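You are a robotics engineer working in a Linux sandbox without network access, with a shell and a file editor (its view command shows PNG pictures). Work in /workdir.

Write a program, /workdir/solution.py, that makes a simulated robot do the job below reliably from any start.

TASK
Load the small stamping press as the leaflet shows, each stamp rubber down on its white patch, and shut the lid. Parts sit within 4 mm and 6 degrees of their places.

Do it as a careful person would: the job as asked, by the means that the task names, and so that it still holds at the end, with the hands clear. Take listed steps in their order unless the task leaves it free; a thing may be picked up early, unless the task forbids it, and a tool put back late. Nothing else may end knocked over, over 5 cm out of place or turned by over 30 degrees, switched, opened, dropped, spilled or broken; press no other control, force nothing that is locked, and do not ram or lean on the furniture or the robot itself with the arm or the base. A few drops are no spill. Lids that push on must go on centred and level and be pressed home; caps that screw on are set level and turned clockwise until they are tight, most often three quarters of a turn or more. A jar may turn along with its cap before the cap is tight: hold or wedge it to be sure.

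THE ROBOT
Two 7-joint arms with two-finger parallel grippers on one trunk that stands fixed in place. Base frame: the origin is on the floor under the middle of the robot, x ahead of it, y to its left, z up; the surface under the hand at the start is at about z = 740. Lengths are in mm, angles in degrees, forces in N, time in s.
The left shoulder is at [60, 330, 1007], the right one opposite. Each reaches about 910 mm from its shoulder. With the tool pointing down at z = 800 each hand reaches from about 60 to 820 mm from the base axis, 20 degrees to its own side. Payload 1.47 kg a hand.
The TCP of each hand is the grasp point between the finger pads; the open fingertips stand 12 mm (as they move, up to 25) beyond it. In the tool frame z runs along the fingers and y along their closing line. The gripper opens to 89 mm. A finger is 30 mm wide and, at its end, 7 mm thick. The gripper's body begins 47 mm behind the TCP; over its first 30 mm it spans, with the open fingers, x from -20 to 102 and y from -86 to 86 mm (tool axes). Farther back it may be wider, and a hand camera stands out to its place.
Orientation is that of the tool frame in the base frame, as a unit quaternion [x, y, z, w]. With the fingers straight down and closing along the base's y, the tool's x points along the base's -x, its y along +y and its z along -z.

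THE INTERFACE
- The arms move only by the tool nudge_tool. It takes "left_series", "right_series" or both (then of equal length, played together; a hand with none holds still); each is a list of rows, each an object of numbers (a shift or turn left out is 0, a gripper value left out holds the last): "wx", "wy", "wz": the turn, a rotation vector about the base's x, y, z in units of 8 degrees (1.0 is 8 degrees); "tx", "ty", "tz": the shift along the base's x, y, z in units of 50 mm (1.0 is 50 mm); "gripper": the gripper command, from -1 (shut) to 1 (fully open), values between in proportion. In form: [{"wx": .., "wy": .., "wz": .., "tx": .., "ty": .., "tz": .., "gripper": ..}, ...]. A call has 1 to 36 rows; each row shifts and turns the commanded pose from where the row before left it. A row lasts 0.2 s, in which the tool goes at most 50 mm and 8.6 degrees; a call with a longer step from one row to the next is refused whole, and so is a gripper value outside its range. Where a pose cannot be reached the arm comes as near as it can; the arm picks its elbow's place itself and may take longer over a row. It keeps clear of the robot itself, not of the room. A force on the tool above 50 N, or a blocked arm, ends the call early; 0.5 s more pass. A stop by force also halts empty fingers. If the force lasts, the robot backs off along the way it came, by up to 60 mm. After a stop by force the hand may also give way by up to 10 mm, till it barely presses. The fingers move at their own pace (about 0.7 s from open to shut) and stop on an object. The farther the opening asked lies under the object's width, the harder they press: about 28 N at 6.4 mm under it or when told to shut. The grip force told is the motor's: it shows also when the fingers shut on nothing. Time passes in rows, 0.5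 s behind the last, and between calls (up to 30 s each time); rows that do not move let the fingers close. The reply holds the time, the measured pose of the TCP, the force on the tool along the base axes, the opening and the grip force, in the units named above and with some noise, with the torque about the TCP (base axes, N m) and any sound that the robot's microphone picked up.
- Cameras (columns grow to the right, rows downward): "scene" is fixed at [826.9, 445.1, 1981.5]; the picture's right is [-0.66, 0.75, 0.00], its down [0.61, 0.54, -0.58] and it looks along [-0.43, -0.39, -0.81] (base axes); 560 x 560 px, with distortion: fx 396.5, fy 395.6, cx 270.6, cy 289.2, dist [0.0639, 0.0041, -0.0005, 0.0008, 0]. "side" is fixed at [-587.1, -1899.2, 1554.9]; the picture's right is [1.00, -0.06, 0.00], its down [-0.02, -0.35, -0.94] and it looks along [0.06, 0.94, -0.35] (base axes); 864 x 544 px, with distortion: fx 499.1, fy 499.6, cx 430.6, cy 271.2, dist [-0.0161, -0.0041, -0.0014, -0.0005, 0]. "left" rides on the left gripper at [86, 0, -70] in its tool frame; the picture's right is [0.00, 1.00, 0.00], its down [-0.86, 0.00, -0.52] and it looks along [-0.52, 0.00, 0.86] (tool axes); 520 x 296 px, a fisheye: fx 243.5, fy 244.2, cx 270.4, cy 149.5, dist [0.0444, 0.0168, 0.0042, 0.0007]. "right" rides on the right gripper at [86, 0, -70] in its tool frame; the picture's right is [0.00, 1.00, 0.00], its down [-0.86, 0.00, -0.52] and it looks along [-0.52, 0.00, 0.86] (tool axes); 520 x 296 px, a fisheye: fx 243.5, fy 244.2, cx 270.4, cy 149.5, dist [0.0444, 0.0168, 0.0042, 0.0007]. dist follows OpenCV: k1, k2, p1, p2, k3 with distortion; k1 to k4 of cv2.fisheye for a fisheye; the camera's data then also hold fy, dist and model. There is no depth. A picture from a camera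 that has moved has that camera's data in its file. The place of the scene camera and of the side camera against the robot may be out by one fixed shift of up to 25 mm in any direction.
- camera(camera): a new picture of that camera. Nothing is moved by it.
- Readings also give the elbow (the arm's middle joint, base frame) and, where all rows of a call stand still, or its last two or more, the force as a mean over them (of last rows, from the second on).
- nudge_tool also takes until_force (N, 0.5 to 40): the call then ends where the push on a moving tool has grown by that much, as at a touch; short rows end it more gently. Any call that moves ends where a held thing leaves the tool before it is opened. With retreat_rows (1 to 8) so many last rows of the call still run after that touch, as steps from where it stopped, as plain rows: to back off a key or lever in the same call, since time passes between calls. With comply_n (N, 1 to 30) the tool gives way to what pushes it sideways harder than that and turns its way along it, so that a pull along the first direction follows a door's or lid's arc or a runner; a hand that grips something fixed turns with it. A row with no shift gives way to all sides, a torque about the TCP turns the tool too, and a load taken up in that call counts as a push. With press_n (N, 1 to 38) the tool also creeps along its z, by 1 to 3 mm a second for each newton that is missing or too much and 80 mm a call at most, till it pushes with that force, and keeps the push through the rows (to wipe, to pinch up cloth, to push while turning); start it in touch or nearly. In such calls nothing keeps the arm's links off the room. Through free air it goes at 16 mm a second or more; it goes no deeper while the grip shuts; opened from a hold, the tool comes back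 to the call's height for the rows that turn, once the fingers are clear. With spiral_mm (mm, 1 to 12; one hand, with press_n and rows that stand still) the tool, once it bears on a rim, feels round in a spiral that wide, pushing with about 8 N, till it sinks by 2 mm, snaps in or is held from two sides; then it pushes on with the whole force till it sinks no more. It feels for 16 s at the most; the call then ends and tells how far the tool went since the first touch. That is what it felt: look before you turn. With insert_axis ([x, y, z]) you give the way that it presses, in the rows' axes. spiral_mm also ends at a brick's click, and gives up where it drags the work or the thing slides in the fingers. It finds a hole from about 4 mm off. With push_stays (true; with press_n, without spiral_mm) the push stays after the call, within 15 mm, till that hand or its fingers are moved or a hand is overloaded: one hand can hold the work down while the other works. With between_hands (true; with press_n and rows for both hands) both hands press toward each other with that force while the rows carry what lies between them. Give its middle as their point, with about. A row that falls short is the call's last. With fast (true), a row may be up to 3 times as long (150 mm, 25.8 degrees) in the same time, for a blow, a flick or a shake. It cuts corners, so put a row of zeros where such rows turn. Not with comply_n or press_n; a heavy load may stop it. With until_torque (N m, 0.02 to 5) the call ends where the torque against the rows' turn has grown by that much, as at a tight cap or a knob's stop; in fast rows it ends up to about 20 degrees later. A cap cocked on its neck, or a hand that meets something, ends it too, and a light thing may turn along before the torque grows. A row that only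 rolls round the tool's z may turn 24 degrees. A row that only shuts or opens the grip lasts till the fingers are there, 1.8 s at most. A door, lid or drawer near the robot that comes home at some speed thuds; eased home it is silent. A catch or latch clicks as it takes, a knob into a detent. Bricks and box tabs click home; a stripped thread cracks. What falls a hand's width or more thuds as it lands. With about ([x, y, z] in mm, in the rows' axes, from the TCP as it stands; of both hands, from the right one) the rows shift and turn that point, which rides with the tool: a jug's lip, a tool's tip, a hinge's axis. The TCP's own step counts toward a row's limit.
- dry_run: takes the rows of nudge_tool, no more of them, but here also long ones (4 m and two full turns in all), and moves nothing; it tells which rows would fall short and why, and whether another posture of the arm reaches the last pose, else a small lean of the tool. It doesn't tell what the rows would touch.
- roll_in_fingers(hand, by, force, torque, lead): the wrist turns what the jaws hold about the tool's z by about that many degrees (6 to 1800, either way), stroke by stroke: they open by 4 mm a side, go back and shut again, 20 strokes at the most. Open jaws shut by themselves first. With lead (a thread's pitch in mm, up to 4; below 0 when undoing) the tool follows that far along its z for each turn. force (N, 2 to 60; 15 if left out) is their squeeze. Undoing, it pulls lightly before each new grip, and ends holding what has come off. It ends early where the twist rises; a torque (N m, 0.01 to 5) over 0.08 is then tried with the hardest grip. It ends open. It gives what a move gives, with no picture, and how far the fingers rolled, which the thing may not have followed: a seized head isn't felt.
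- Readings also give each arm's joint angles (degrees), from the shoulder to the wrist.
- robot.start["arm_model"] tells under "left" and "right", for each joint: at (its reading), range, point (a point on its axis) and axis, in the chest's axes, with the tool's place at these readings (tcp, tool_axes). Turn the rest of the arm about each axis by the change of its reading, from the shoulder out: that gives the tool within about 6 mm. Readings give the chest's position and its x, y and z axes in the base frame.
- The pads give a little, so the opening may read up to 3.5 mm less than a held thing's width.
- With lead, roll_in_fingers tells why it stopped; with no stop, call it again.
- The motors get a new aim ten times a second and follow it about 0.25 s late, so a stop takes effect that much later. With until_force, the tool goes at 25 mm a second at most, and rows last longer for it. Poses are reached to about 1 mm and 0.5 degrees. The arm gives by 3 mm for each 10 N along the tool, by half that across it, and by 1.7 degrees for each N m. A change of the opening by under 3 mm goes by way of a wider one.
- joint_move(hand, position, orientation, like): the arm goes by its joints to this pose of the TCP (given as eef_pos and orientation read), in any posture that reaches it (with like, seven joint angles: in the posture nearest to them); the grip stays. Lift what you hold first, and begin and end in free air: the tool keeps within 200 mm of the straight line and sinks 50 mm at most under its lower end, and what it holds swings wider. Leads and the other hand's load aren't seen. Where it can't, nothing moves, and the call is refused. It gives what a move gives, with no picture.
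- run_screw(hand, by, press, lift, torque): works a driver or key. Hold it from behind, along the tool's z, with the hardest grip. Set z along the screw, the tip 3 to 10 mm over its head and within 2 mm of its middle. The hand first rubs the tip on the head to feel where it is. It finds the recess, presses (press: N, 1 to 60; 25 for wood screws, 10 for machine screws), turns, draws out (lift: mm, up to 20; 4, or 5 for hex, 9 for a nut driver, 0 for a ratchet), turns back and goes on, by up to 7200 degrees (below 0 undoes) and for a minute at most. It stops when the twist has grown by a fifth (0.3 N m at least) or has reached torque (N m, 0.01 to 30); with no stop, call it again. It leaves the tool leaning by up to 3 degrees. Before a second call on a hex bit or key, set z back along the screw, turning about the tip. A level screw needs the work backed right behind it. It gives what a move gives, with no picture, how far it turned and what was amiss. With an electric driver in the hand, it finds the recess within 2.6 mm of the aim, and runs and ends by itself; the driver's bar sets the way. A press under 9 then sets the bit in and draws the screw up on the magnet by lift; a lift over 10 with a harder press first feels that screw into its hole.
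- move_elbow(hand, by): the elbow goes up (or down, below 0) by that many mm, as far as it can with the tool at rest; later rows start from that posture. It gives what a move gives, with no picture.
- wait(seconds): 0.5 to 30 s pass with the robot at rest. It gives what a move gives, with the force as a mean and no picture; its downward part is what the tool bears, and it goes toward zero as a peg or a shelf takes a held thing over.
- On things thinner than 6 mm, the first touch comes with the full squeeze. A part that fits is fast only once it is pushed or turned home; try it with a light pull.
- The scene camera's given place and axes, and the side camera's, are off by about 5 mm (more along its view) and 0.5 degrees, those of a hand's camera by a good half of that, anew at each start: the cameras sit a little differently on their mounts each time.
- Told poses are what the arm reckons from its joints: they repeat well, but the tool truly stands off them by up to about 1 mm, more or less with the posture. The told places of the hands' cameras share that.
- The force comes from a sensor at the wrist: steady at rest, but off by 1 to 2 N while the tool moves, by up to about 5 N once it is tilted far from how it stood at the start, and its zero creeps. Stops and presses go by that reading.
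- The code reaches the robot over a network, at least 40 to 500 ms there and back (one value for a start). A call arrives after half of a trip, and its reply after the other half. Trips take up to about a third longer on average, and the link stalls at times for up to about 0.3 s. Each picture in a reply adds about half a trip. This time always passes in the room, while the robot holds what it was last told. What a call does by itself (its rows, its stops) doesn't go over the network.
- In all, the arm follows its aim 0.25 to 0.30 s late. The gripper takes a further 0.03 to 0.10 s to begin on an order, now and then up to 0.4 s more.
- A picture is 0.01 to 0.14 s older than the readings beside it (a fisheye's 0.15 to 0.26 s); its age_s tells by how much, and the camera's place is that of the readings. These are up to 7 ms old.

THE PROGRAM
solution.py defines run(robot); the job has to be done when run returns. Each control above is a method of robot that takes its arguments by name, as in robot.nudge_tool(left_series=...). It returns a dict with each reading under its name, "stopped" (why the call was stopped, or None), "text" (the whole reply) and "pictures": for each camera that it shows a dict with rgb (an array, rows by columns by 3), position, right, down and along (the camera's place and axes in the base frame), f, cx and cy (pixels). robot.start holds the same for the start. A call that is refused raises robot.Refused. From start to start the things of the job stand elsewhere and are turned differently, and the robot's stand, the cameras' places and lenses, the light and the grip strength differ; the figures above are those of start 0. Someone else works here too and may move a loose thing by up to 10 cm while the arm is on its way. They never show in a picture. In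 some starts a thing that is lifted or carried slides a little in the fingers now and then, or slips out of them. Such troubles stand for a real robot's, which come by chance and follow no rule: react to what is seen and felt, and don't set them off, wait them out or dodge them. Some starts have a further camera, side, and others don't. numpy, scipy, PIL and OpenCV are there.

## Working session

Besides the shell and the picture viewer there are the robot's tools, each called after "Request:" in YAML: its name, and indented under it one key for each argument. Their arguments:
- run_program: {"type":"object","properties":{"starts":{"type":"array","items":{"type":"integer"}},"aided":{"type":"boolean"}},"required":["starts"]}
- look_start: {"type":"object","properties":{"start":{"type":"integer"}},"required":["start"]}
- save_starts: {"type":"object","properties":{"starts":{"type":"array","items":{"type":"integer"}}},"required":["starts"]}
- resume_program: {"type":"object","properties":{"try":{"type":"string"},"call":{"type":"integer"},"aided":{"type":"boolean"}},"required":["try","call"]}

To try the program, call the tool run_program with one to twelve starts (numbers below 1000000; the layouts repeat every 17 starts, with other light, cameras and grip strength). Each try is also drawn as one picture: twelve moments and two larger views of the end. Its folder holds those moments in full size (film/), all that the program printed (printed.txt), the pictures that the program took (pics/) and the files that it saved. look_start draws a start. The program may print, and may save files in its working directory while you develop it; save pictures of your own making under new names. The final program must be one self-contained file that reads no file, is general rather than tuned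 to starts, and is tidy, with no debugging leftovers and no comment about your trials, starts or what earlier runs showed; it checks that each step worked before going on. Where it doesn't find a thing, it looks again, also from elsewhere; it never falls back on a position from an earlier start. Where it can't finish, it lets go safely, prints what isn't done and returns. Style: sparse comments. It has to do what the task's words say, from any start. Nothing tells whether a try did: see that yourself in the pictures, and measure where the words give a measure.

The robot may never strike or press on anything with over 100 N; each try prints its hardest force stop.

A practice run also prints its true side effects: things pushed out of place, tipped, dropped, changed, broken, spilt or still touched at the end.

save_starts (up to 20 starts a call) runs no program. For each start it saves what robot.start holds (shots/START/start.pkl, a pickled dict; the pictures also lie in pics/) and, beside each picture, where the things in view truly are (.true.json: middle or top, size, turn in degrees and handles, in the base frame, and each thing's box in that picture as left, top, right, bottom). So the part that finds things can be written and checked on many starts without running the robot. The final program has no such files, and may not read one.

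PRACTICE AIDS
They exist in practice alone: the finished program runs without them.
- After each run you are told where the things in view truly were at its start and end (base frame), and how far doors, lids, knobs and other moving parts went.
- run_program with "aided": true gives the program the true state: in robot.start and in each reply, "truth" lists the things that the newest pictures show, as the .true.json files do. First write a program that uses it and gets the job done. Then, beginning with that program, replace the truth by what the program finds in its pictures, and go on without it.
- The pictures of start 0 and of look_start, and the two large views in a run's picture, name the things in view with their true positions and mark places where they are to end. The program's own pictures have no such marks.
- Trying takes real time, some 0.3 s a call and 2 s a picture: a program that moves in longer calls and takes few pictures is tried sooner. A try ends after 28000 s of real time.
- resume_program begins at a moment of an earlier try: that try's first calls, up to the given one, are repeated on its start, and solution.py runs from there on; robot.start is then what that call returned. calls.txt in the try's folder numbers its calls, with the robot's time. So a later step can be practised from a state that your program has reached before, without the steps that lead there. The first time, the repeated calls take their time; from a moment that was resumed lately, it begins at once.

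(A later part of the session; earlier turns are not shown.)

View /workdir/runs/019_start17/film.png

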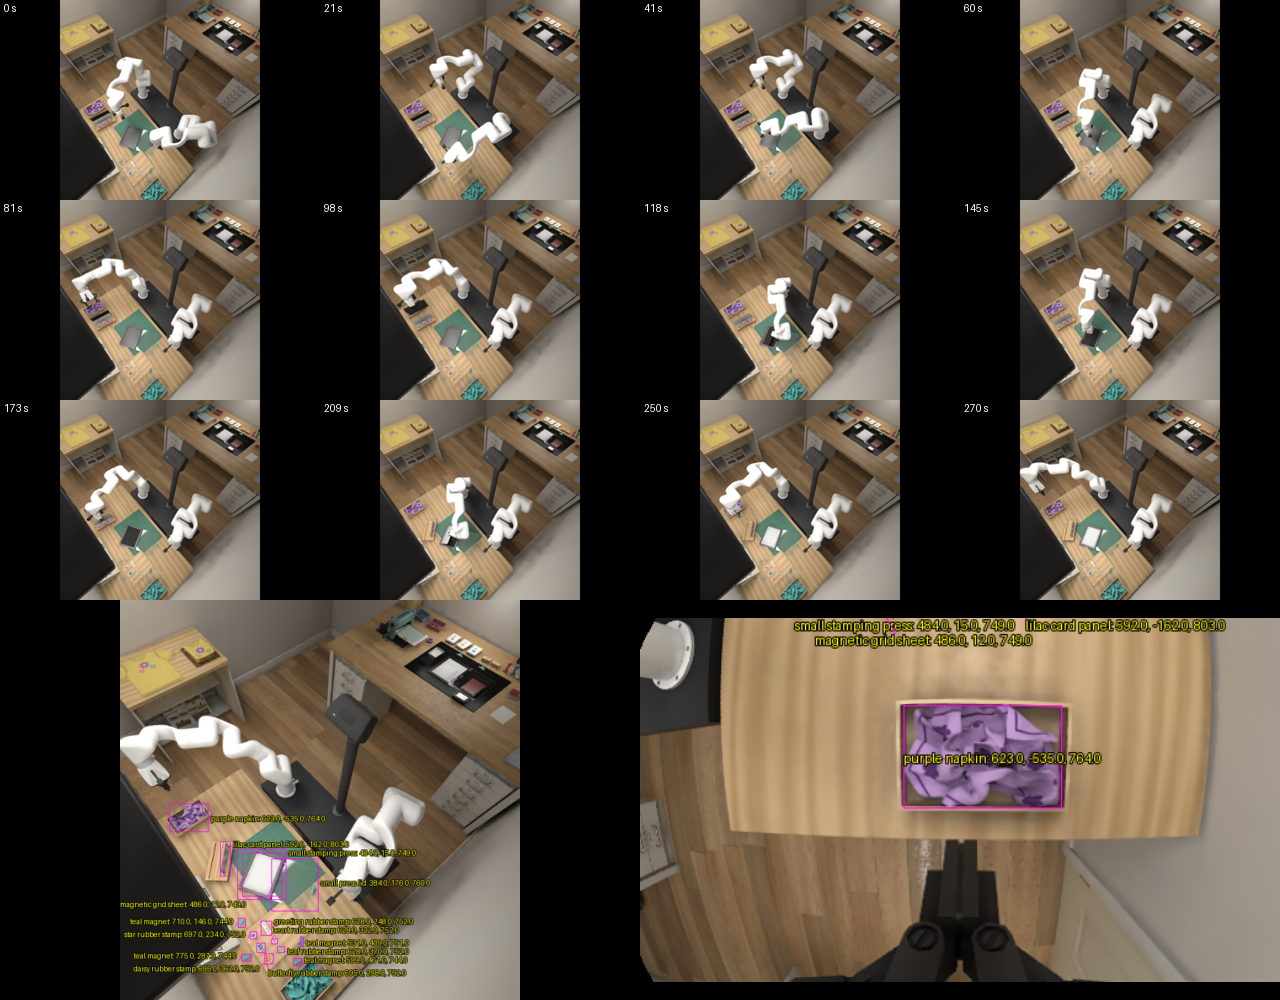

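```bash
cd /workdir && cat mk.sh && wc -l dev/p*.py solution.py && cat dev/p1.py
```

```text
cd /workdir; cat dev/p1.py dev/p2a.py dev/p2.py dev/p2c.py dev/p2d.py dev/p2e.py dev/p3*.py "$@" > solution.py; python3 -m pyflakes solution.py 2>/dev/null | head; python3 -c "import ast;ast.parse(open('solution.py').read())"
   421 dev/p1.py
   249 dev/p2.py
    42 dev/p2a.py
   202 dev/p2c.py
    45 dev/p2d.py
   136 dev/p2e.py
   360 dev/p3.py
   115 dev/p3b.py
   388 dev/p3c.py
  2025 solution.py
  3983 total
"""Loads the small stamping press as its leaflet shows and shuts the lid.

Lengths are in mm and angles in degrees. The press frame has its origin in the middle of the well,
x toward the hinge and the red dot at (-x, -y); heights are always those of the base frame.
"""
import itertools
from contextlib import contextmanager, suppress
from dataclasses import dataclass
from functools import cache, cached_property

import cv2
import numpy as np
from scipy import ndimage
from scipy.optimize import least_squares
from scipy.spatial import ConvexHull
from scipy.spatial.transform import Rotation

X, Y, Z = np.eye(3)
DOWN = np.diag([-1.0, 1.0, -1.0])
TABLE = 740.0
CAMERA_AT, WRIST = np.array([86.0, 0.0, -70.0]), np.array([0.0, 0.0, -247.0])


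class Trouble(Exception):
    """A step that could not be carried out."""


class Miss(Trouble):
    """A try that failed and may be repeated after a new look."""


# ---------------------------------------------------------------- geometry

def vec(*values):
    return np.array(values, float)


def unit(v):
    return np.asarray(v, float) / np.linalg.norm(v)


def rot(axis, degrees):
    return cv2.Rodrigues(np.asarray(axis, float) * np.radians(degrees))[0]


def turn_of(R):
    return np.degrees(Rotation.from_matrix(R).as_rotvec())


def wrap(angle, period=360.0):
    return (angle + period / 2) % period - period / 2


def heading(v):
    return float(np.degrees(np.arctan2(v[1], v[0])))


def cos(degrees):
    return np.cos(np.radians(degrees))


def sin(degrees):
    return np.sin(np.radians(degrees))


@dataclass
class Pose:
    p: np.ndarray
    R: np.ndarray

    @staticmethod
    def flat(x, y, z=0.0, yaw=0.0):
        return Pose(vec(x, y, z), rot(Z, yaw))

    def __matmul__(self, other):
        if isinstance(other, Pose):
            return Pose(self.p + self.R @ other.p, self.R @ other.R)
        return np.asarray(other, float) @ self.R.T + self.p

    def __add__(self, shift):
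        return Pose(self.p + shift, self.R)

    @property
    def inv(self):
        return Pose(-self.R.T @ self.p, self.R.T)

    @property
    def yaw(self):
        return heading(self.R[:, 0])

    def toward(self, other, share):
        turn = turn_of(other.R @ self.R.T)
        return Pose(self.p + share * (other.p - self.p), rot(turn, share) @ self.R)

    def gap(self, other):
        """Horizontal distance and turn about the vertical from here to the other pose."""
        return float(np.linalg.norm((other.p - self.p)[:2])), float(wrap(other.yaw - self.yaw))


@dataclass
class Box:
    pose: Pose
    half: tuple

    def distance(self, points):
        d = np.abs(self.pose.inv @ points) - self.half
        return np.linalg.norm(np.maximum(d, 0), axis=-1) + np.minimum(d.max(-1), 0)

    def corners(self):
        return self.pose @ (np.array(list(itertools.product((-1, 1), repeat=3))) * self.half)


# ---------------------------------------------------------------- the arms

def tip_reach(opening):
    """How far the fingertips stand beyond the TCP."""
    return float(np.sqrt(55.0 ** 2 - (opening / 2 - 8.5) ** 2) - 29.5)


def hand_spheres(opening):
    knuckle = [(0, s * (44 + 0.38 * opening), -42 - 0.25 * opening, 10) for s in (-1, 1)]
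    return np.array(knuckle + [(0, -25, -72, 30), (0, 25, -72, 30), (0, -14, -120, 38), (0, 14, -120, 38),
                               (-42, 0, -100, 24), (0, 0, -175, 46), (0, 0, -235, 50), (88, 0, -82, 22)], float)


def finger_spheres(opening):
    return np.array([(x, s * (opening / 2 + 5), z, 9) for x in (-8, 8) for s in (-1, 1)
                     for z in (-12, tip_reach(opening) - 8)], float)


class Chain:
    """Kinematics of one arm."""

    def __init__(self, model, chest):
        self.at = np.array(model["at"])
        self.range = np.array(model["range"])
        self.points = chest @ np.array(model["point"])
        self.axes = np.array([unit(chest.R @ a) for a in model["axis"]])
        self.tool = chest @ Pose(np.array(model["tcp"]),
                                 Rotation.from_matrix(np.array(model["tool_axes"]).T).as_matrix())
        self.shoulder = self.points[0]

    def forward(self, q):
        R, t, points, axes = np.eye(3), np.zeros(3), np.empty((7, 3)), np.empty((7, 3))
        for i, turn in enumerate(self.axes * np.radians(q - self.at)[:, None]):
            points[i], axes[i] = R @ self.points[i] + t, R @ self.axes[i]
            R = R @ cv2.Rodrigues(turn)[0]
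            t = points[i] - R @ self.points[i]
        return Pose(t, R) @ self.tool, points, axes

    def inverse(self, goal, q, fixed=None):
        q = np.array(q, float)
        for _ in range(30):
            tool, points, axes = self.forward(q)
            error = np.r_[(goal.p - tool.p) / 300, cv2.Rodrigues(goal.R @ tool.R.T)[0].ravel()]
            if np.abs(error).max() < 2e-3:
                return q
            J = np.r_[np.cross(axes, tool.p - points).T / 300, axes.T]
            if fixed is not None:
                J[:, fixed] = 0
            error *= min(1.0, 0.5 / np.linalg.norm(error))
            q += np.degrees(J.T @ np.linalg.solve(J @ J.T + 2e-3 * np.eye(6), error))
        return None

    def postures(self, goal):
        """Joint angles that reach the goal, the elbow highest first."""
        wrist = goal @ WRIST - self.shoulder
        if np.linalg.norm(wrist) > 725:
            return
        sense = np.sign(self.axes[0, 2])
        q = vec(sense * heading(wrist), np.linalg.norm(wrist) / 7 - 58, 0, 195 - np.linalg.norm(wrist) / 5, 0, 70, 0)
        tool, _, axes = self.forward(q)
        q[6] = turn_of(goal.R @ tool.R.T) @ axes[6]
        middle = self.inverse(goal, q, fixed=2)
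        last = {s: q if middle is None else middle for s in (-1, 0, 1)}
        for swivel in (0, 20, -20, 40, -40, 60, -60, 80, -80):
            seed = last[np.sign(swivel)].copy()
            seed[0] -= (swivel - seed[2]) * cos(seed[1])
            seed[2] = swivel
            found = self.inverse(goal, seed, fixed=2)
            if found is not None:
                last[np.sign(swivel)] = found
                yield np.r_[found[:6], wrap(found[6])]

    def slack(self, q):
        """Degrees to the nearest joint limit or to the stretched elbow."""
        return float(min((q - self.range[:, 0]).min(), (self.range[:, 1] - q).min(), q[3] - 32))

    def spheres(self, q, hand):
        tool, points, _ = self.forward(q)
        upper = [np.r_[points[0] + s * (points[3] - points[0]), 72] for s in (0.3, 0.65, 1.0)]
        fore = [np.r_[points[3] + s * (points[5] - points[3]), 62] for s in (0.25, 0.5, 0.75, 1.0)]
        return np.r_[upper, fore, np.c_[tool @ hand[:, :3], hand[:, 3]]]


class Arm:
    def __init__(self, robot, side, state, room):
        self.robot, self.side, self.state, self.room = robot, side, state, room
        chest = Pose(np.array(state["chest position"]), np.array(state["chest axes"]).T)
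        self.chain = Chain(state["arm_model"][side], chest)
        self.aim = self.pose
        self.mount, self.gain = np.zeros(6), np.ones(3)
        self.other = None
        self.settled, self.parked, self.busy, self.loaded = True, False, False, False
        self.rest = Pose(vec(260, 390 if side == "left" else -390, 1080), rot(Z, 180) @ DOWN)
        self.rest_q = next(self.chain.postures(self.rest))

    def _read(self, name):
        return np.array(self.state[f"{self.side}_{name}"], float)

    @property
    def pose(self):
        return Pose(self._read("eef_pos"), Rotation.from_quat(self._read("orientation")).as_matrix())

    @property
    def q(self):
        return self._read("joint angles")

    @property
    def force(self):
        return self._read("ft_force")

    @property
    def opening(self):
        return float(self._read("opening"))

    def _call(self, control, **arguments):
        reply = getattr(self.robot, control)(**arguments)
        self.state.update(reply)
        return reply

    # planning

    def body(self, q=None):
        return self.chain.spheres(self.q if q is None else q, hand_spheres(self.opening))

    def room_for(self, q, hand, beside):
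        """Least distance of the arm from the room and from the spheres beside it."""
        own = self.chain.spheres(q, hand)
        apart = np.linalg.norm(own[:, None, :3] - beside[:, :3], axis=2) - own[:, 3:] - beside[:, 3]
        return min([apart.min() - 10, (own[:, 2] - own[:, 3]).min() - TABLE]
                   + [(box.distance(own[:, :3]) - own[:, 3]).min() for box in self.room.values() if box])

    def plan(self, poses, opening, beside=None):
        """The best first posture for following the poses, as (cost, first joint angles, last ones), or None."""
        if max(np.linalg.norm(pose @ WRIST - self.chain.shoulder) for pose in poses) > 725:
            return None
        if beside is None:
            beside = self.other.body(None if self.other.busy else self.other.rest_q)
        path = [poses[0]]
        for a, b in zip(poses, poses[1:]):
            n = int(max(np.linalg.norm(b.p - a.p) / 80, np.linalg.norm(turn_of(b.R @ a.R.T)) / 40)) + 1
            path += [a.toward(b, (i + 1) / n) for i in range(n)]
        hand, best = hand_spheres(opening), None
        for pose in path:
            if min((box.distance(pose @ hand[:, :3]) - hand[:, 3]).min() for box in self.room.values() if box) < 5:
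                return None
        for first in self.chain.postures(poses[0]):
            q, slack, room = first, 90.0, 90.0
            for pose in path:
                q = self.chain.inverse(pose, q)
                if q is None:
                    break
                slack, room = min(slack, self.chain.slack(q)), min(room, self.room_for(q, hand, beside))
                if slack < 4 or room < 5:
                    break
            else:
                cost = abs(first[2]) / 40 + max(0, 22 - slack) / 5 + max(0, 25 - room) / 10
                if best is None or cost < best[0]:
                    best = cost, first, q
            if best is not None and best[0] <= abs(first[2]) / 40 + 0.5:
                break
        return best

    def _way_is_free(self, way, hand):
        beside, ends = self.other.body(), (way[0], way[-1])
        least = min([15] + [self.room_for(q, hand, beside) - 2 for q in ends])
        for a, b in zip(way, way[1:]):
            floor = min([TABLE + 45] + [(s[:, 2] - s[:, 3]).min() - 2 for s in (self.chain.spheres(q, hand) for q in (a, b))])
            for share in np.linspace(0, 1, int(np.abs(b - a).max() / 6) + 3)[1:]:
                q = a + share * (b - a)
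                s = self.chain.spheres(q, hand)
                if (s[:, 2] - s[:, 3]).min() < floor or self.room_for(q, hand, beside) < least:
                    return False
        return True

    def _raised(self, q, rise):
        tool = self.chain.forward(q)[0]
        out = (tool.p - self.chain.shoulder) * (1, 1, 0)
        raised = self.chain.inverse(tool + (Z * rise - unit(out) * 0.6 * rise * (np.linalg.norm(out) > 480)), q)
        return raised if raised is not None and self.chain.slack(raised) > 1 else None

    def _ways(self, q):
        """Lists of postures to pass through on the way to q, the simplest first."""
        for rises in sorted(itertools.product((0, 50, 120, 200), repeat=2), key=sum):
            vias = [self._raised(end, rise) for end, rise in zip((self.q, q), rises) if rise]
            if all(via is not None for via in vias):
                yield vias
        lifts = [via for via in (self._raised(end, 50) for end in (self.q, q)) if via is not None]
        noise = np.random.default_rng(0)
        for i in range(120):
            via = self.q + noise.uniform(0.2, 0.8) * (q - self.q) + noise.normal(0, 10 + i / 4, 7)
            if self.chain.slack(via) > 8:
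                yield [via]
                yield lifts[:1] + [via] + lifts[1:]

    # moving

    def travel(self, goal, q, load=()):
        """Goes through free air to the goal, in the posture q. The load is given as spheres in the tool frame."""
        if goal is not self.rest and not self.other.busy:
            self.other.park()
        hand = np.vstack([hand_spheres(self.opening), finger_spheres(self.opening), *load])
        for vias in self._ways(q):
            if self._way_is_free([self.q] + vias + [q], hand):
                try:
                    for via in vias:
                        self._joint_move(self.chain.forward(via)[0], via)
                    self._joint_move(goal, q)
                    return
                except self.robot.Refused:
                    continue
        raise Trouble(f"the {self.side} arm finds no free way")

    def park(self):
        if not self.parked:
            self.travel(self.rest, self.rest_q)
            self.parked = True

    def _joint_move(self, goal, q):
        reply = self._call("joint_move", hand=self.side, position=goal.p.tolist(),
                           orientation=Rotation.from_matrix(goal.R).as_quat().tolist(), like=q.tolist())
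        self.aim, self.settled, self.parked = self.pose if reply["stopped"] else goal, False, False
        if reply["stopped"]:
            raise Trouble(f"the {self.side} arm was stopped on its way: {reply['stopped']}")

    def reach(self, *choices):
        """Goes to the first of the poses that can be reached."""
        for goal in choices:
            plan = self.plan([goal], self.opening)
            if plan is not None:
                self.travel(goal, plan[1])
                return True
        return False

    def follow(self, *poses, speed=150.0, guard=None):
        """Moves the tool straight through the poses. Returns why it was stopped, or None."""
        rows = []
        for a, b in zip((self.aim,) + poses, poses):
            shift, turn = b.p - a.p, turn_of(b.R @ a.R.T)
            n = int(max(np.linalg.norm(shift) / (0.2 * speed), np.linalg.norm(turn) / 8)) + 1
            rows += [dict(zip(("tx", "ty", "tz", "wx", "wy", "wz"), (np.r_[shift / 50, turn / 8] / n).tolist()))] * n
        extra = {} if guard is None else {"until_force": guard}
        self.settled = self.parked = False
        for i in range(0, len(rows), 36):
            reply = self._call("nudge_tool", **{f"{self.side}_series": rows[i:i + 36]}, **extra)
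            if reply["stopped"]:
                self.aim = self.pose
                return reply["stopped"]
        self.aim = poses[-1] if np.linalg.norm(poses[-1].p - self.pose.p) < 4 else self.pose
        return None

    def trim(self, goal, within=0.5):
        """Takes out what the last move left over."""
        for _ in range(3):
            now = self.pose
            turn = goal.R @ now.R.T
            if np.linalg.norm(goal.p - now.p) < within and np.linalg.norm(turn_of(turn)) < 0.3:
                break
            self.follow(Pose(self.aim.p + 0.8 * (goal.p - now.p), rot(turn_of(turn), 0.8) @ self.aim.R), speed=30)
            self.aim = goal

    def touch(self, shift, speed=6.0, force=2.0):
        """Feels its way along the shift. Returns how far it got before a touch, or None."""
        start = self.aim
        return (self.pose.p - start.p) @ unit(shift) if self.follow(start + shift, speed=speed, guard=force) else None

    def grip(self, opening):
        self._call("nudge_tool", **{f"{self.side}_series": [{"gripper": float(np.clip(opening / 44.5 - 1, -1, 1))}]})
        return self.opening

    def let_go(self):
        """Sets down whatever is held and rises."""
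        if self.loaded:
            self.touch(Z * (TABLE - self.aim.p[2]), speed=25, force=3)
            self.grip(self.opening + 8)
        self.loaded = self.busy = False
        if self.aim.p[2] < TABLE + 150:
            self.follow(self.aim + Z * 60, speed=25, guard=8)

    def look(self):
        if not self.settled:
            self._call("wait", seconds=0.5)
            self.settled = True
        picture = self._call("camera", camera=self.side)["pictures"][self.side]
        return View(picture, self, self.pose, self.opening)


# ---------------------------------------------------------------- pictures

class View:
    """One picture of a hand camera, placed with the arm's measured camera mount."""

    def __init__(self, picture, arm, tool, opening):
        self.rgb = np.ascontiguousarray(picture["rgb"]).astype(np.float32)
        self.arm, self.tool, self.opening = arm, tool, opening
        axes = np.array([picture["right"], picture["down"], picture["along"]], float).T
        self.told = Pose(tool @ CAMERA_AT, Rotation.from_matrix(axes).as_matrix())
        self.focal = vec(picture["f"], picture.get("fy", picture["f"]))
        self.centre = vec(picture["cx"], picture["cy"])
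        self.dist = np.array(picture["dist"], float)

    def camera(self, mount=None):
        mount = self.arm.mount if mount is None else mount
        return self.told @ Pose(mount[:3], rot(mount[3:], 1))

    def project(self, points, mount=None):
        q = self.camera(mount).inv @ points
        r = np.hypot(q[..., 0], q[..., 1]) + 1e-9
        t = np.minimum(np.arctan2(r, q[..., 2]), 1.5)
        return q[..., :2] * (t * np.polyval(np.r_[self.dist[::-1], 1], t * t) / r)[..., None] * self.focal + self.centre
```

```bash
cd /workdir && cat dev/p3.py
```

```text
# ---------------------------------------------------------------- the bench and the press

def camera_pose(eye, yaw, pitch):
    """The tool pose whose camera stands at the eye and looks down, toward yaw; pitch turns it further down."""
    R = rot(Z, yaw) @ rot(Y, pitch) @ DOWN
    return Pose(np.asarray(eye, float) - R @ CAMERA_AT, R)


def outward(arm, point, lean):
    """A turn that leans a hand over the point back toward its shoulder."""
    return rot(rot(Z, heading(point - arm.chain.shoulder)) @ Y, -lean)


def overlooks(arm, point, turn, height):
    away = heading(point - arm.chain.shoulder)
    return [camera_pose(np.r_[point[:2], RIM + height] - rot(Z, away + turn) @ X * 0.3 * height
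                        - rot(Z, away) @ X * back, away + turn, 10) for back in (0, 40, 80, 120, 160)]


class Bench:
    """The two arms and what is known of the things around them."""

    def __init__(self, robot):
        state, self.room = dict(robot.start), {}
        self.left, self.right = (Arm(robot, side, state, self.room) for side in ("left", "right"))
        self.left.other, self.right.other = self.right, self.left
        self.press, self.card, self.lid_angle = None, None, OPEN
        self.overview, self.placed = [], {}

    def arms_for(self, point):
        """The free arms, the handier one first."""
        return sorted((arm for arm in (self.left, self.right) if not arm.busy),
                      key=lambda arm: np.linalg.norm(point - arm.chain.shoulder) + 150 * arm.parked)

    def survey(self):
        views = [self.left.look(), self.right.look()]
        for view in views:
            view.arm.gain = measure_cast(view)
        self.room.update(wall=find_wall(views), leaflet=find_leaflet(views))
        self.room["holder"] = Box(Pose.flat(500, -400, 820), (400, 300, 80))
        try:
            self.left.park()
        except Trouble:
            self.right.park()
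        for x, y, yaw in ((600, -170, -90), (600, -370, -90), (600, -600, 90), (580, 150, 90), (560, 400, -90)):
            arm = self.left if y > 0 else self.right
            if arm.reach(*(camera_pose((x - back, y, 1110 - y / 20), yaw, 12) for back in (0, 40, 80))):
                self.overview.append(arm.look())
        views += self.overview
        self.room.update(leaflet=find_leaflet(views), bin=find_bin(views))
        if self.room["leaflet"] is None:
            raise Trouble("the leaflet is not to be seen")
        self.set_press(find_press(views))
        self.calibrate(self.left)
        self.calibrate(self.right)
        del self.room["holder"]

    def set_press(self, pose):
        if pose is None:
            raise Trouble("the press is not to be seen")
        before, self.press = self.press, Pose.flat(*pose.p[:2], 0, pose.yaw)
        for part in self.placed.values():
            part.pose = self.press @ before.inv @ part.pose
        self.room["press"] = Box(self.press @ Pose.flat(5, 0, 745), (97, 116, 20))
        self.room["lid"] = self.lid_boxes(self.lid_angle)[0]

    def lid_frame(self, angle):
        return self.press @ Pose(HINGE, rot(Y, angle))

    def lid_boxes(self, angle):
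        """The lid's plate and its tab."""
        frame = self.lid_frame(angle)
        return Box(frame @ Pose.flat(-93, 0, 2), (94, 115, 2.5)), Box(frame @ Pose.flat(*TAB), TAB_HALF)

    def calibrate(self, arm):
        """Finds how the hand's camera sits from pictures of the press taken all round."""
        for _ in range(3):
            views = [arm.look() for turn, height in ((55, 200), (140, 270), (220, 200), (305, 270))
                     if arm.reach(*overlooks(arm, self.press.p, turn, height))]
            pose, arm.mount = find_press(views), np.zeros(6)
            if pose is not None and len(views) > 2:
                pose, share = fit_marks(views, Pose.flat(*pose.p[:2], 0, pose.yaw), press_marks,
                                        (20, 20, 0, 0, 0, 5), (12, 8, 4, 2, 2), calibrate=True)
                self.set_press(pose)
                if share > 0.8:
                    return
        raise Trouble(f"the {arm.side} camera gets no steady view of the press")

    def print_marks(self, view, card, reach):
        """The stamps that are in their places and the white patches that are still free."""
        found = []
        for place in PLACES:
            part = self.placed.get(place)
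            if place.kind is not MAGNET:
                where = (self.press @ self.card).inv @ part.pose if part else place.pose
                marks = place.kind.marks if part else place.kind.patch_marks
                found += [(where @ points, *rest) for points, *rest in marks(view, card @ where, reach)]
        return found

    def all_marks(self, view, press, reach):
        inside = self.print_marks(view, press @ self.card, reach) if self.card else []
        return press_marks(view, press, reach) + [(self.card @ points, *rest) for points, *rest in inside]

    def track_press(self, view):
        """Updates the press's pose from one picture; tells whether it could."""
        for fresh in (False, True):
            pose = find_press([view]) if fresh else self.press
            if pose is not None:
                pose, share = fit_marks([view], Pose.flat(*pose.p[:2], 0, pose.yaw), self.all_marks,
                                        (10, 10, 0, 0, 0, 4), (10, 6, 3, 2) if fresh else (6, 3, 2))
                TRACE("track", view.arm, fresh, share, *self.press.gap(pose))
                if share > (0.7 if fresh else 0.45 + 0.05 * self.press.gap(pose)[0]):
                    self.set_press(pose)
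                    return True
        return False

    def look_over(self, point, turn, height):
        for arm in self.arms_for(point):
            if arm.reach(*overlooks(arm, point, turn, height)):
                return arm.look()
        return None

    def press_views(self):
        for turn, height in ((180, 220), (100, 200), (260, 240), (140, 340), (20, 300)):
            view = self.look_over(self.press.p, turn, height)
            if view is not None and self.track_press(view):
                yield view

    def see_press(self):
        for view in self.press_views():
            return view
        raise Trouble("the press is not to be seen")

    def see_card(self):
        """Measures the card in the press by its white patches."""
        self.card = None
        for view in self.press_views():
            for shift in ((0, 0), (8, 8), (12, 0), (0, 12), (-6, -6), (20, 20)):
                pose, share = fit_marks([view], self.press @ (CORNERED + vec(*shift, 0)), self.print_marks,
                                        (10, 10, 0, 0, 0, 6), (10, 6, 3, 2))
                if share > 0.7:
                    self.card = self.press.inv @ pose
                    return self.card
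        raise Trouble("the card's print is not to be seen in the press")


# ---------------------------------------------------------------- the sheets

class Sheets:
    def __init__(self, bench):
        self.bench, self.arm, self.room, self.standing = bench, bench.right, bench.room, {}
        self.spot([view for view in bench.overview if view.arm is self.arm], (PAD, GRID, CARD))

    def load(self, sheet):
        for attempt in range(4):
            try:
                grip, turn, lean = self.take(sheet)
                break
            except Miss as miss:
                TRACE("miss", self.arm, str(miss))
                if attempt == 3:
                    raise
        self.lay(sheet, grip, turn, lean)
        if sheet is CARD:
            self.corner_card()
        else:
            self.seat(sheet)

    def spot(self, views, sheets):
        for sheet in sheets:
            pose = find_sheet(views, sheet, views[1].camera().p)
            if pose is not None:
                self.standing[sheet] = pose
                self.room[sheet] = Box(pose, np.add(sheet.half, 2))

    def see(self, sheet):
        """Looks at the sheet's upper edge from the front, from above and from behind."""
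        for attempt in range(4):
            guess = self.standing.get(sheet) or next(iter(self.standing.values()), None)
            if guess is None:
                guess = Pose(vec(600, -250 - 90 * attempt, 820), np.c_[Z, X, Y])
            front = guess.R[:, 2] * np.sign(guess.R[1, 2])
            top, height = guess @ (X * sheet.half[0]), 190 + 25 * attempt
            views = [self.arm.look() for ahead, pitch in ((0.55, 2), (0.0, 20), (-0.45, 38))
                     if self.arm.reach(*(camera_pose(top + (front * ahead + Z) * height - X * back, heading(-front), pitch)
                                         for back in (0, 40, 80)))]
            self.standing.pop(sheet, None)
            if len(views) == 3:
                self.spot(views, [sheet])
            if sheet in self.standing:
                if np.linalg.norm(self.standing[sheet].p - guess.p) < 25:
                    return self.standing[sheet]
                self.spot(views, list(self.standing))
        raise Trouble(f"{sheet.name} is not to be seen in its holder")

    def leaning(self, sheet, turn, angle, offset, roll=0.0):
        """The sheet with its lowest corner that far from a corner of the well, raised by the angle about its foot."""
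        corner = Pose(np.r_[-WELL, sheet.rest] + offset, rot(X, roll) @ rot(Y, -angle))
        return self.bench.press @ Pose.flat(0, 0, 0, turn) @ corner @ Pose.flat(*sheet.half)

    def ladder(self, sheet, turn, lean, grip, offset):
        """Tool poses that let the sheet's upper edge down on the lower one of the opened fingers."""
        first = self.leaning(sheet, turn, lean, offset)
        up, across = first.R[:, 0], first.R[:, 2]
        above = (sheet.rest + 2 if sheet is CARD else RIM + 2 if turn else LID_TOP + 1) + 7 * cos(lean) + 8 * sin(lean)
        last = np.degrees(np.arcsin((above - sheet.rest) / (2 * sheet.half[0])))
        poses = []
        for share in np.linspace(0, 1, 6):
            edge = self.leaning(sheet, turn, lean - 10 + share * (last - lean + 10), offset) @ (sheet.half * vec(1, 0, -1))
            poses.append(Pose(edge + up * (tip_reach(50) - 24 + 16 * share) + across * 25, (first @ grip).R))
        away = poses[-1] + unit(up * (1, 1, 0)) * 16
        return poses + [away, away + Z * 40]

    def plan(self, sheet, pose):
        options = []
        rise = max([self.room[other].corners()[:, 2].max() for other in self.standing if other is not sheet] + [790]) + 14 - SLOT
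        for sense in (1, -1):
            grip = Pose(X * (sheet.half[0] + tip_reach(0) - 26), np.c_[sense * Y, -sense * Z, -X])
            take = [pose @ grip + Z * 45, pose @ grip, pose @ grip + Z * rise]
            taking = self.arm.plan(take, 24)
            for turn, lean in itertools.product((0,) if sheet is CARD else (0, 180), (50, 60, 70, 78)):
                lay = [self.leaning(sheet, turn, lean, vec(20, 5, 60), 4) @ grip, self.leaning(sheet, turn, lean, 0) @ grip]
                laying = taking and self.arm.plan(lay + self.ladder(sheet, turn, lean, grip, 0), 50)
                if laying:
                    cost = taking[0] + laying[0] + turn / 60 + (lean - 50) / 10
                    options.append((cost, grip, take, taking[1], turn, lean, laying[1]))
        if not options:
            raise Trouble(f"{sheet.name} cannot be brought to the press")
        return min(options, key=lambda option: option[0])[1:]

    def take(self, sheet):
        """Draws the sheet out of its holder and brings it over the press."""
        arm, pose = self.arm, self.see(sheet)
        del self.room[sheet]
        grip, (above, on, out), take_q, turn, lean, lay_q = self.plan(sheet, pose)
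        arm.grip(24)
        arm.travel(above, take_q)
        arm.trim(above)
        stop = arm.follow(on, speed=25, guard=3)
        if not stop:
            arm.trim(on)
            arm.grip(0)
        TRACE("pinch", arm, stop)
        if stop or arm.opening < sheet.half[2] or arm.follow(on + Z * 30, speed=25, guard=10):
            arm.grip(24)
            arm.follow(above + Z * 20, speed=25)
            raise Miss(f"the fingers got no hold of {sheet.name}")
        arm.loaded = True
        stop = arm.follow(out, speed=100)
        TRACE("out", arm, stop)
        if arm.opening > sheet.half[2]:
            load = [np.r_[grip.inv @ (vec(x, y, 0) * sheet.half), 10] for x in (-1, 0, 1) for y in (-1, -0.5, 0, 0.5, 1)]
            arm.travel(self.leaning(sheet, turn, lean, vec(20, 5, 60), 4) @ grip, lay_q, load)
            self.bench.track_press(arm.look())
            TRACE("hover", arm)
        if arm.opening <= sheet.half[2]:
            arm.loaded = False
            raise Miss(f"{sheet.name} slipped from the fingers")
        del self.standing[sheet]
        return grip, turn, lean

    def lay(self, sheet, grip, turn, lean):
        """Feels for the well's side, floor and end with the sheet's foot, then lets it down."""
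        def tool(shift=0.0, roll=0.0):
            return self.leaning(sheet, turn, lean, offset + Z * shift, roll) @ grip

        arm, well = self.arm, self.bench.press.R @ rot(Z, turn)
        offset = vec(20, 5, RIM - 7 - sheet.rest)
        arm.follow(tool(28, 4), speed=60)
        arm.trim(tool(28, 4))
        calm = arm.force
        stop = arm.follow(tool(0, 4), speed=8, guard=2)
        if stop:
            grip += X * (arm.pose.p[2] - tool(-offset[2], 4).p[2]) / sin(lean)
            TRACE("slid", arm, grip.p)
            arm.follow(tool(0, 4), speed=10)
        side = arm.touch(well @ -Y * 8, speed=3, force=1.5)
        TRACE("side", arm, stop, side)
        offset[1] -= 8 if side is None else side - 1.2
        stop = arm.follow(tool(), speed=8, guard=4)
        for _ in range(3):
            pushed = (arm.force - calm) @ well[:, 1]
            TRACE("pushed", arm, pushed)
            if abs(pushed) > 1:
                offset[1] += 0.7 * np.sign(pushed)
                arm.follow(tool(), speed=10)
        depth = arm.touch(-Z * (offset[2] + 10), speed=4, force=3)
        TRACE("floor", arm, stop, depth and depth - offset[2])
        if depth is None:
            raise Trouble(f"{sheet.name} did not come down in the well")
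        offset[2] -= depth - 1.5
        arm.follow(tool(), speed=10)
        run = arm.touch(well @ -X * 23, speed=3, force=1.5)
        offset -= (23 if run is None else run - 0.5, 0, 1)
        arm.follow(tool(), speed=10)
        arm.grip(50)
        arm.loaded = False
        *rungs, away, up = self.ladder(sheet, turn, lean, grip, offset * (0, 1, 0))
        stop = arm.follow(*rungs, speed=25, guard=4)
        if not stop:
            home = arm.touch(well @ -X * (2 + 2 * sheet.half[2]), speed=3, force=1.5)
            TRACE("ladder", arm, run, home)
            arm.follow(away, up, speed=25, guard=4)
        TRACE("ladder", arm, stop)
        arm.let_go()

    def rest_finger(self, point, height):
        """Sets the shut fingertips down on a point of the press. Returns the arm and the height that it felt."""
        point = self.bench.press @ vec(*point[:2], height)
        for lean, arm, turn in itertools.product((0, 20, 35, 50), self.bench.arms_for(point), (180, 0)):
            R = outward(arm, point, lean) @ rot(Z, heading(point - arm.chain.shoulder) + turn) @ DOWN
            tool = Pose(point - R @ lowest_corner(R, 0), R)
            plan = arm.plan([tool + Z * 40, tool], 0)
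            if plan and plan[0] < 3:
                arm.grip(0)
                arm.travel(tool + Z * 40, plan[1])
                if not arm.follow(tool + Z * 12, speed=20, guard=2):
                    arm.touch(-Z * 18, speed=5)
                return arm, height + arm.pose.p[2] - tool.p[2]
        raise Trouble("the well is out of reach")

    def feel(self, point, height):
        arm, felt = self.rest_finger(point, height)
        arm.follow(arm.aim + Z * 40)
        TRACE("feel", arm, point, felt - height)
        return felt - height

    def slide(self, point, height, shift, turn=0.0):
        """Draws what lies in the well along under a fingertip."""
        arm, _ = self.rest_finger(point, height)
        start = arm.aim + -Z * 0.8
        stop = arm.follow(start, Pose(start.p + self.bench.press.R @ shift, rot(Z, turn) @ start.R), speed=5, guard=8)
        TRACE("slide", arm, shift, stop)
        arm.follow(arm.aim + Z * 40)

    def seat(self, sheet):
        top = sheet.rest + 2 * sheet.half[2]
        for _ in range(6):
            view = self.bench.see_press()
            dark, seen = view.sample(self.bench.press @ plane((0, 0), WELL - 15, 4, top), 1 - lit_grey(view))
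            proud = self.feel(vec(0, 0), top)
            if proud < -2.5 or (sheet is GRID and dark[seen].mean() > 0.5):
                raise Trouble(f"{sheet.name} is not in the well")
            if proud < 2.5:
                return
            uphill = sum(side * self.feel(side[:2] * (WELL - 30), top) for side in (X, -X, Y, -Y))
            self.slide(vec(0, 0), top, -20 * unit(uphill))
        raise Trouble(f"{sheet.name} does not lie flat in the well")

    def corner_card(self, within=1.2):
        for attempt in range(5):
            card = self.bench.see_card()
            distance, turn = card.gap(CORNERED)
            TRACE("card", self.arm, card.p, card.yaw)
            if distance < within + 0.3 * attempt and abs(turn) < 1 + 0.3 * attempt:
                return
            self.slide(card.p, CARD_TOP, CORNERED.p - card.p - (1, 1, 0), turn)
        raise Trouble("the card does not stay in the corner")
```

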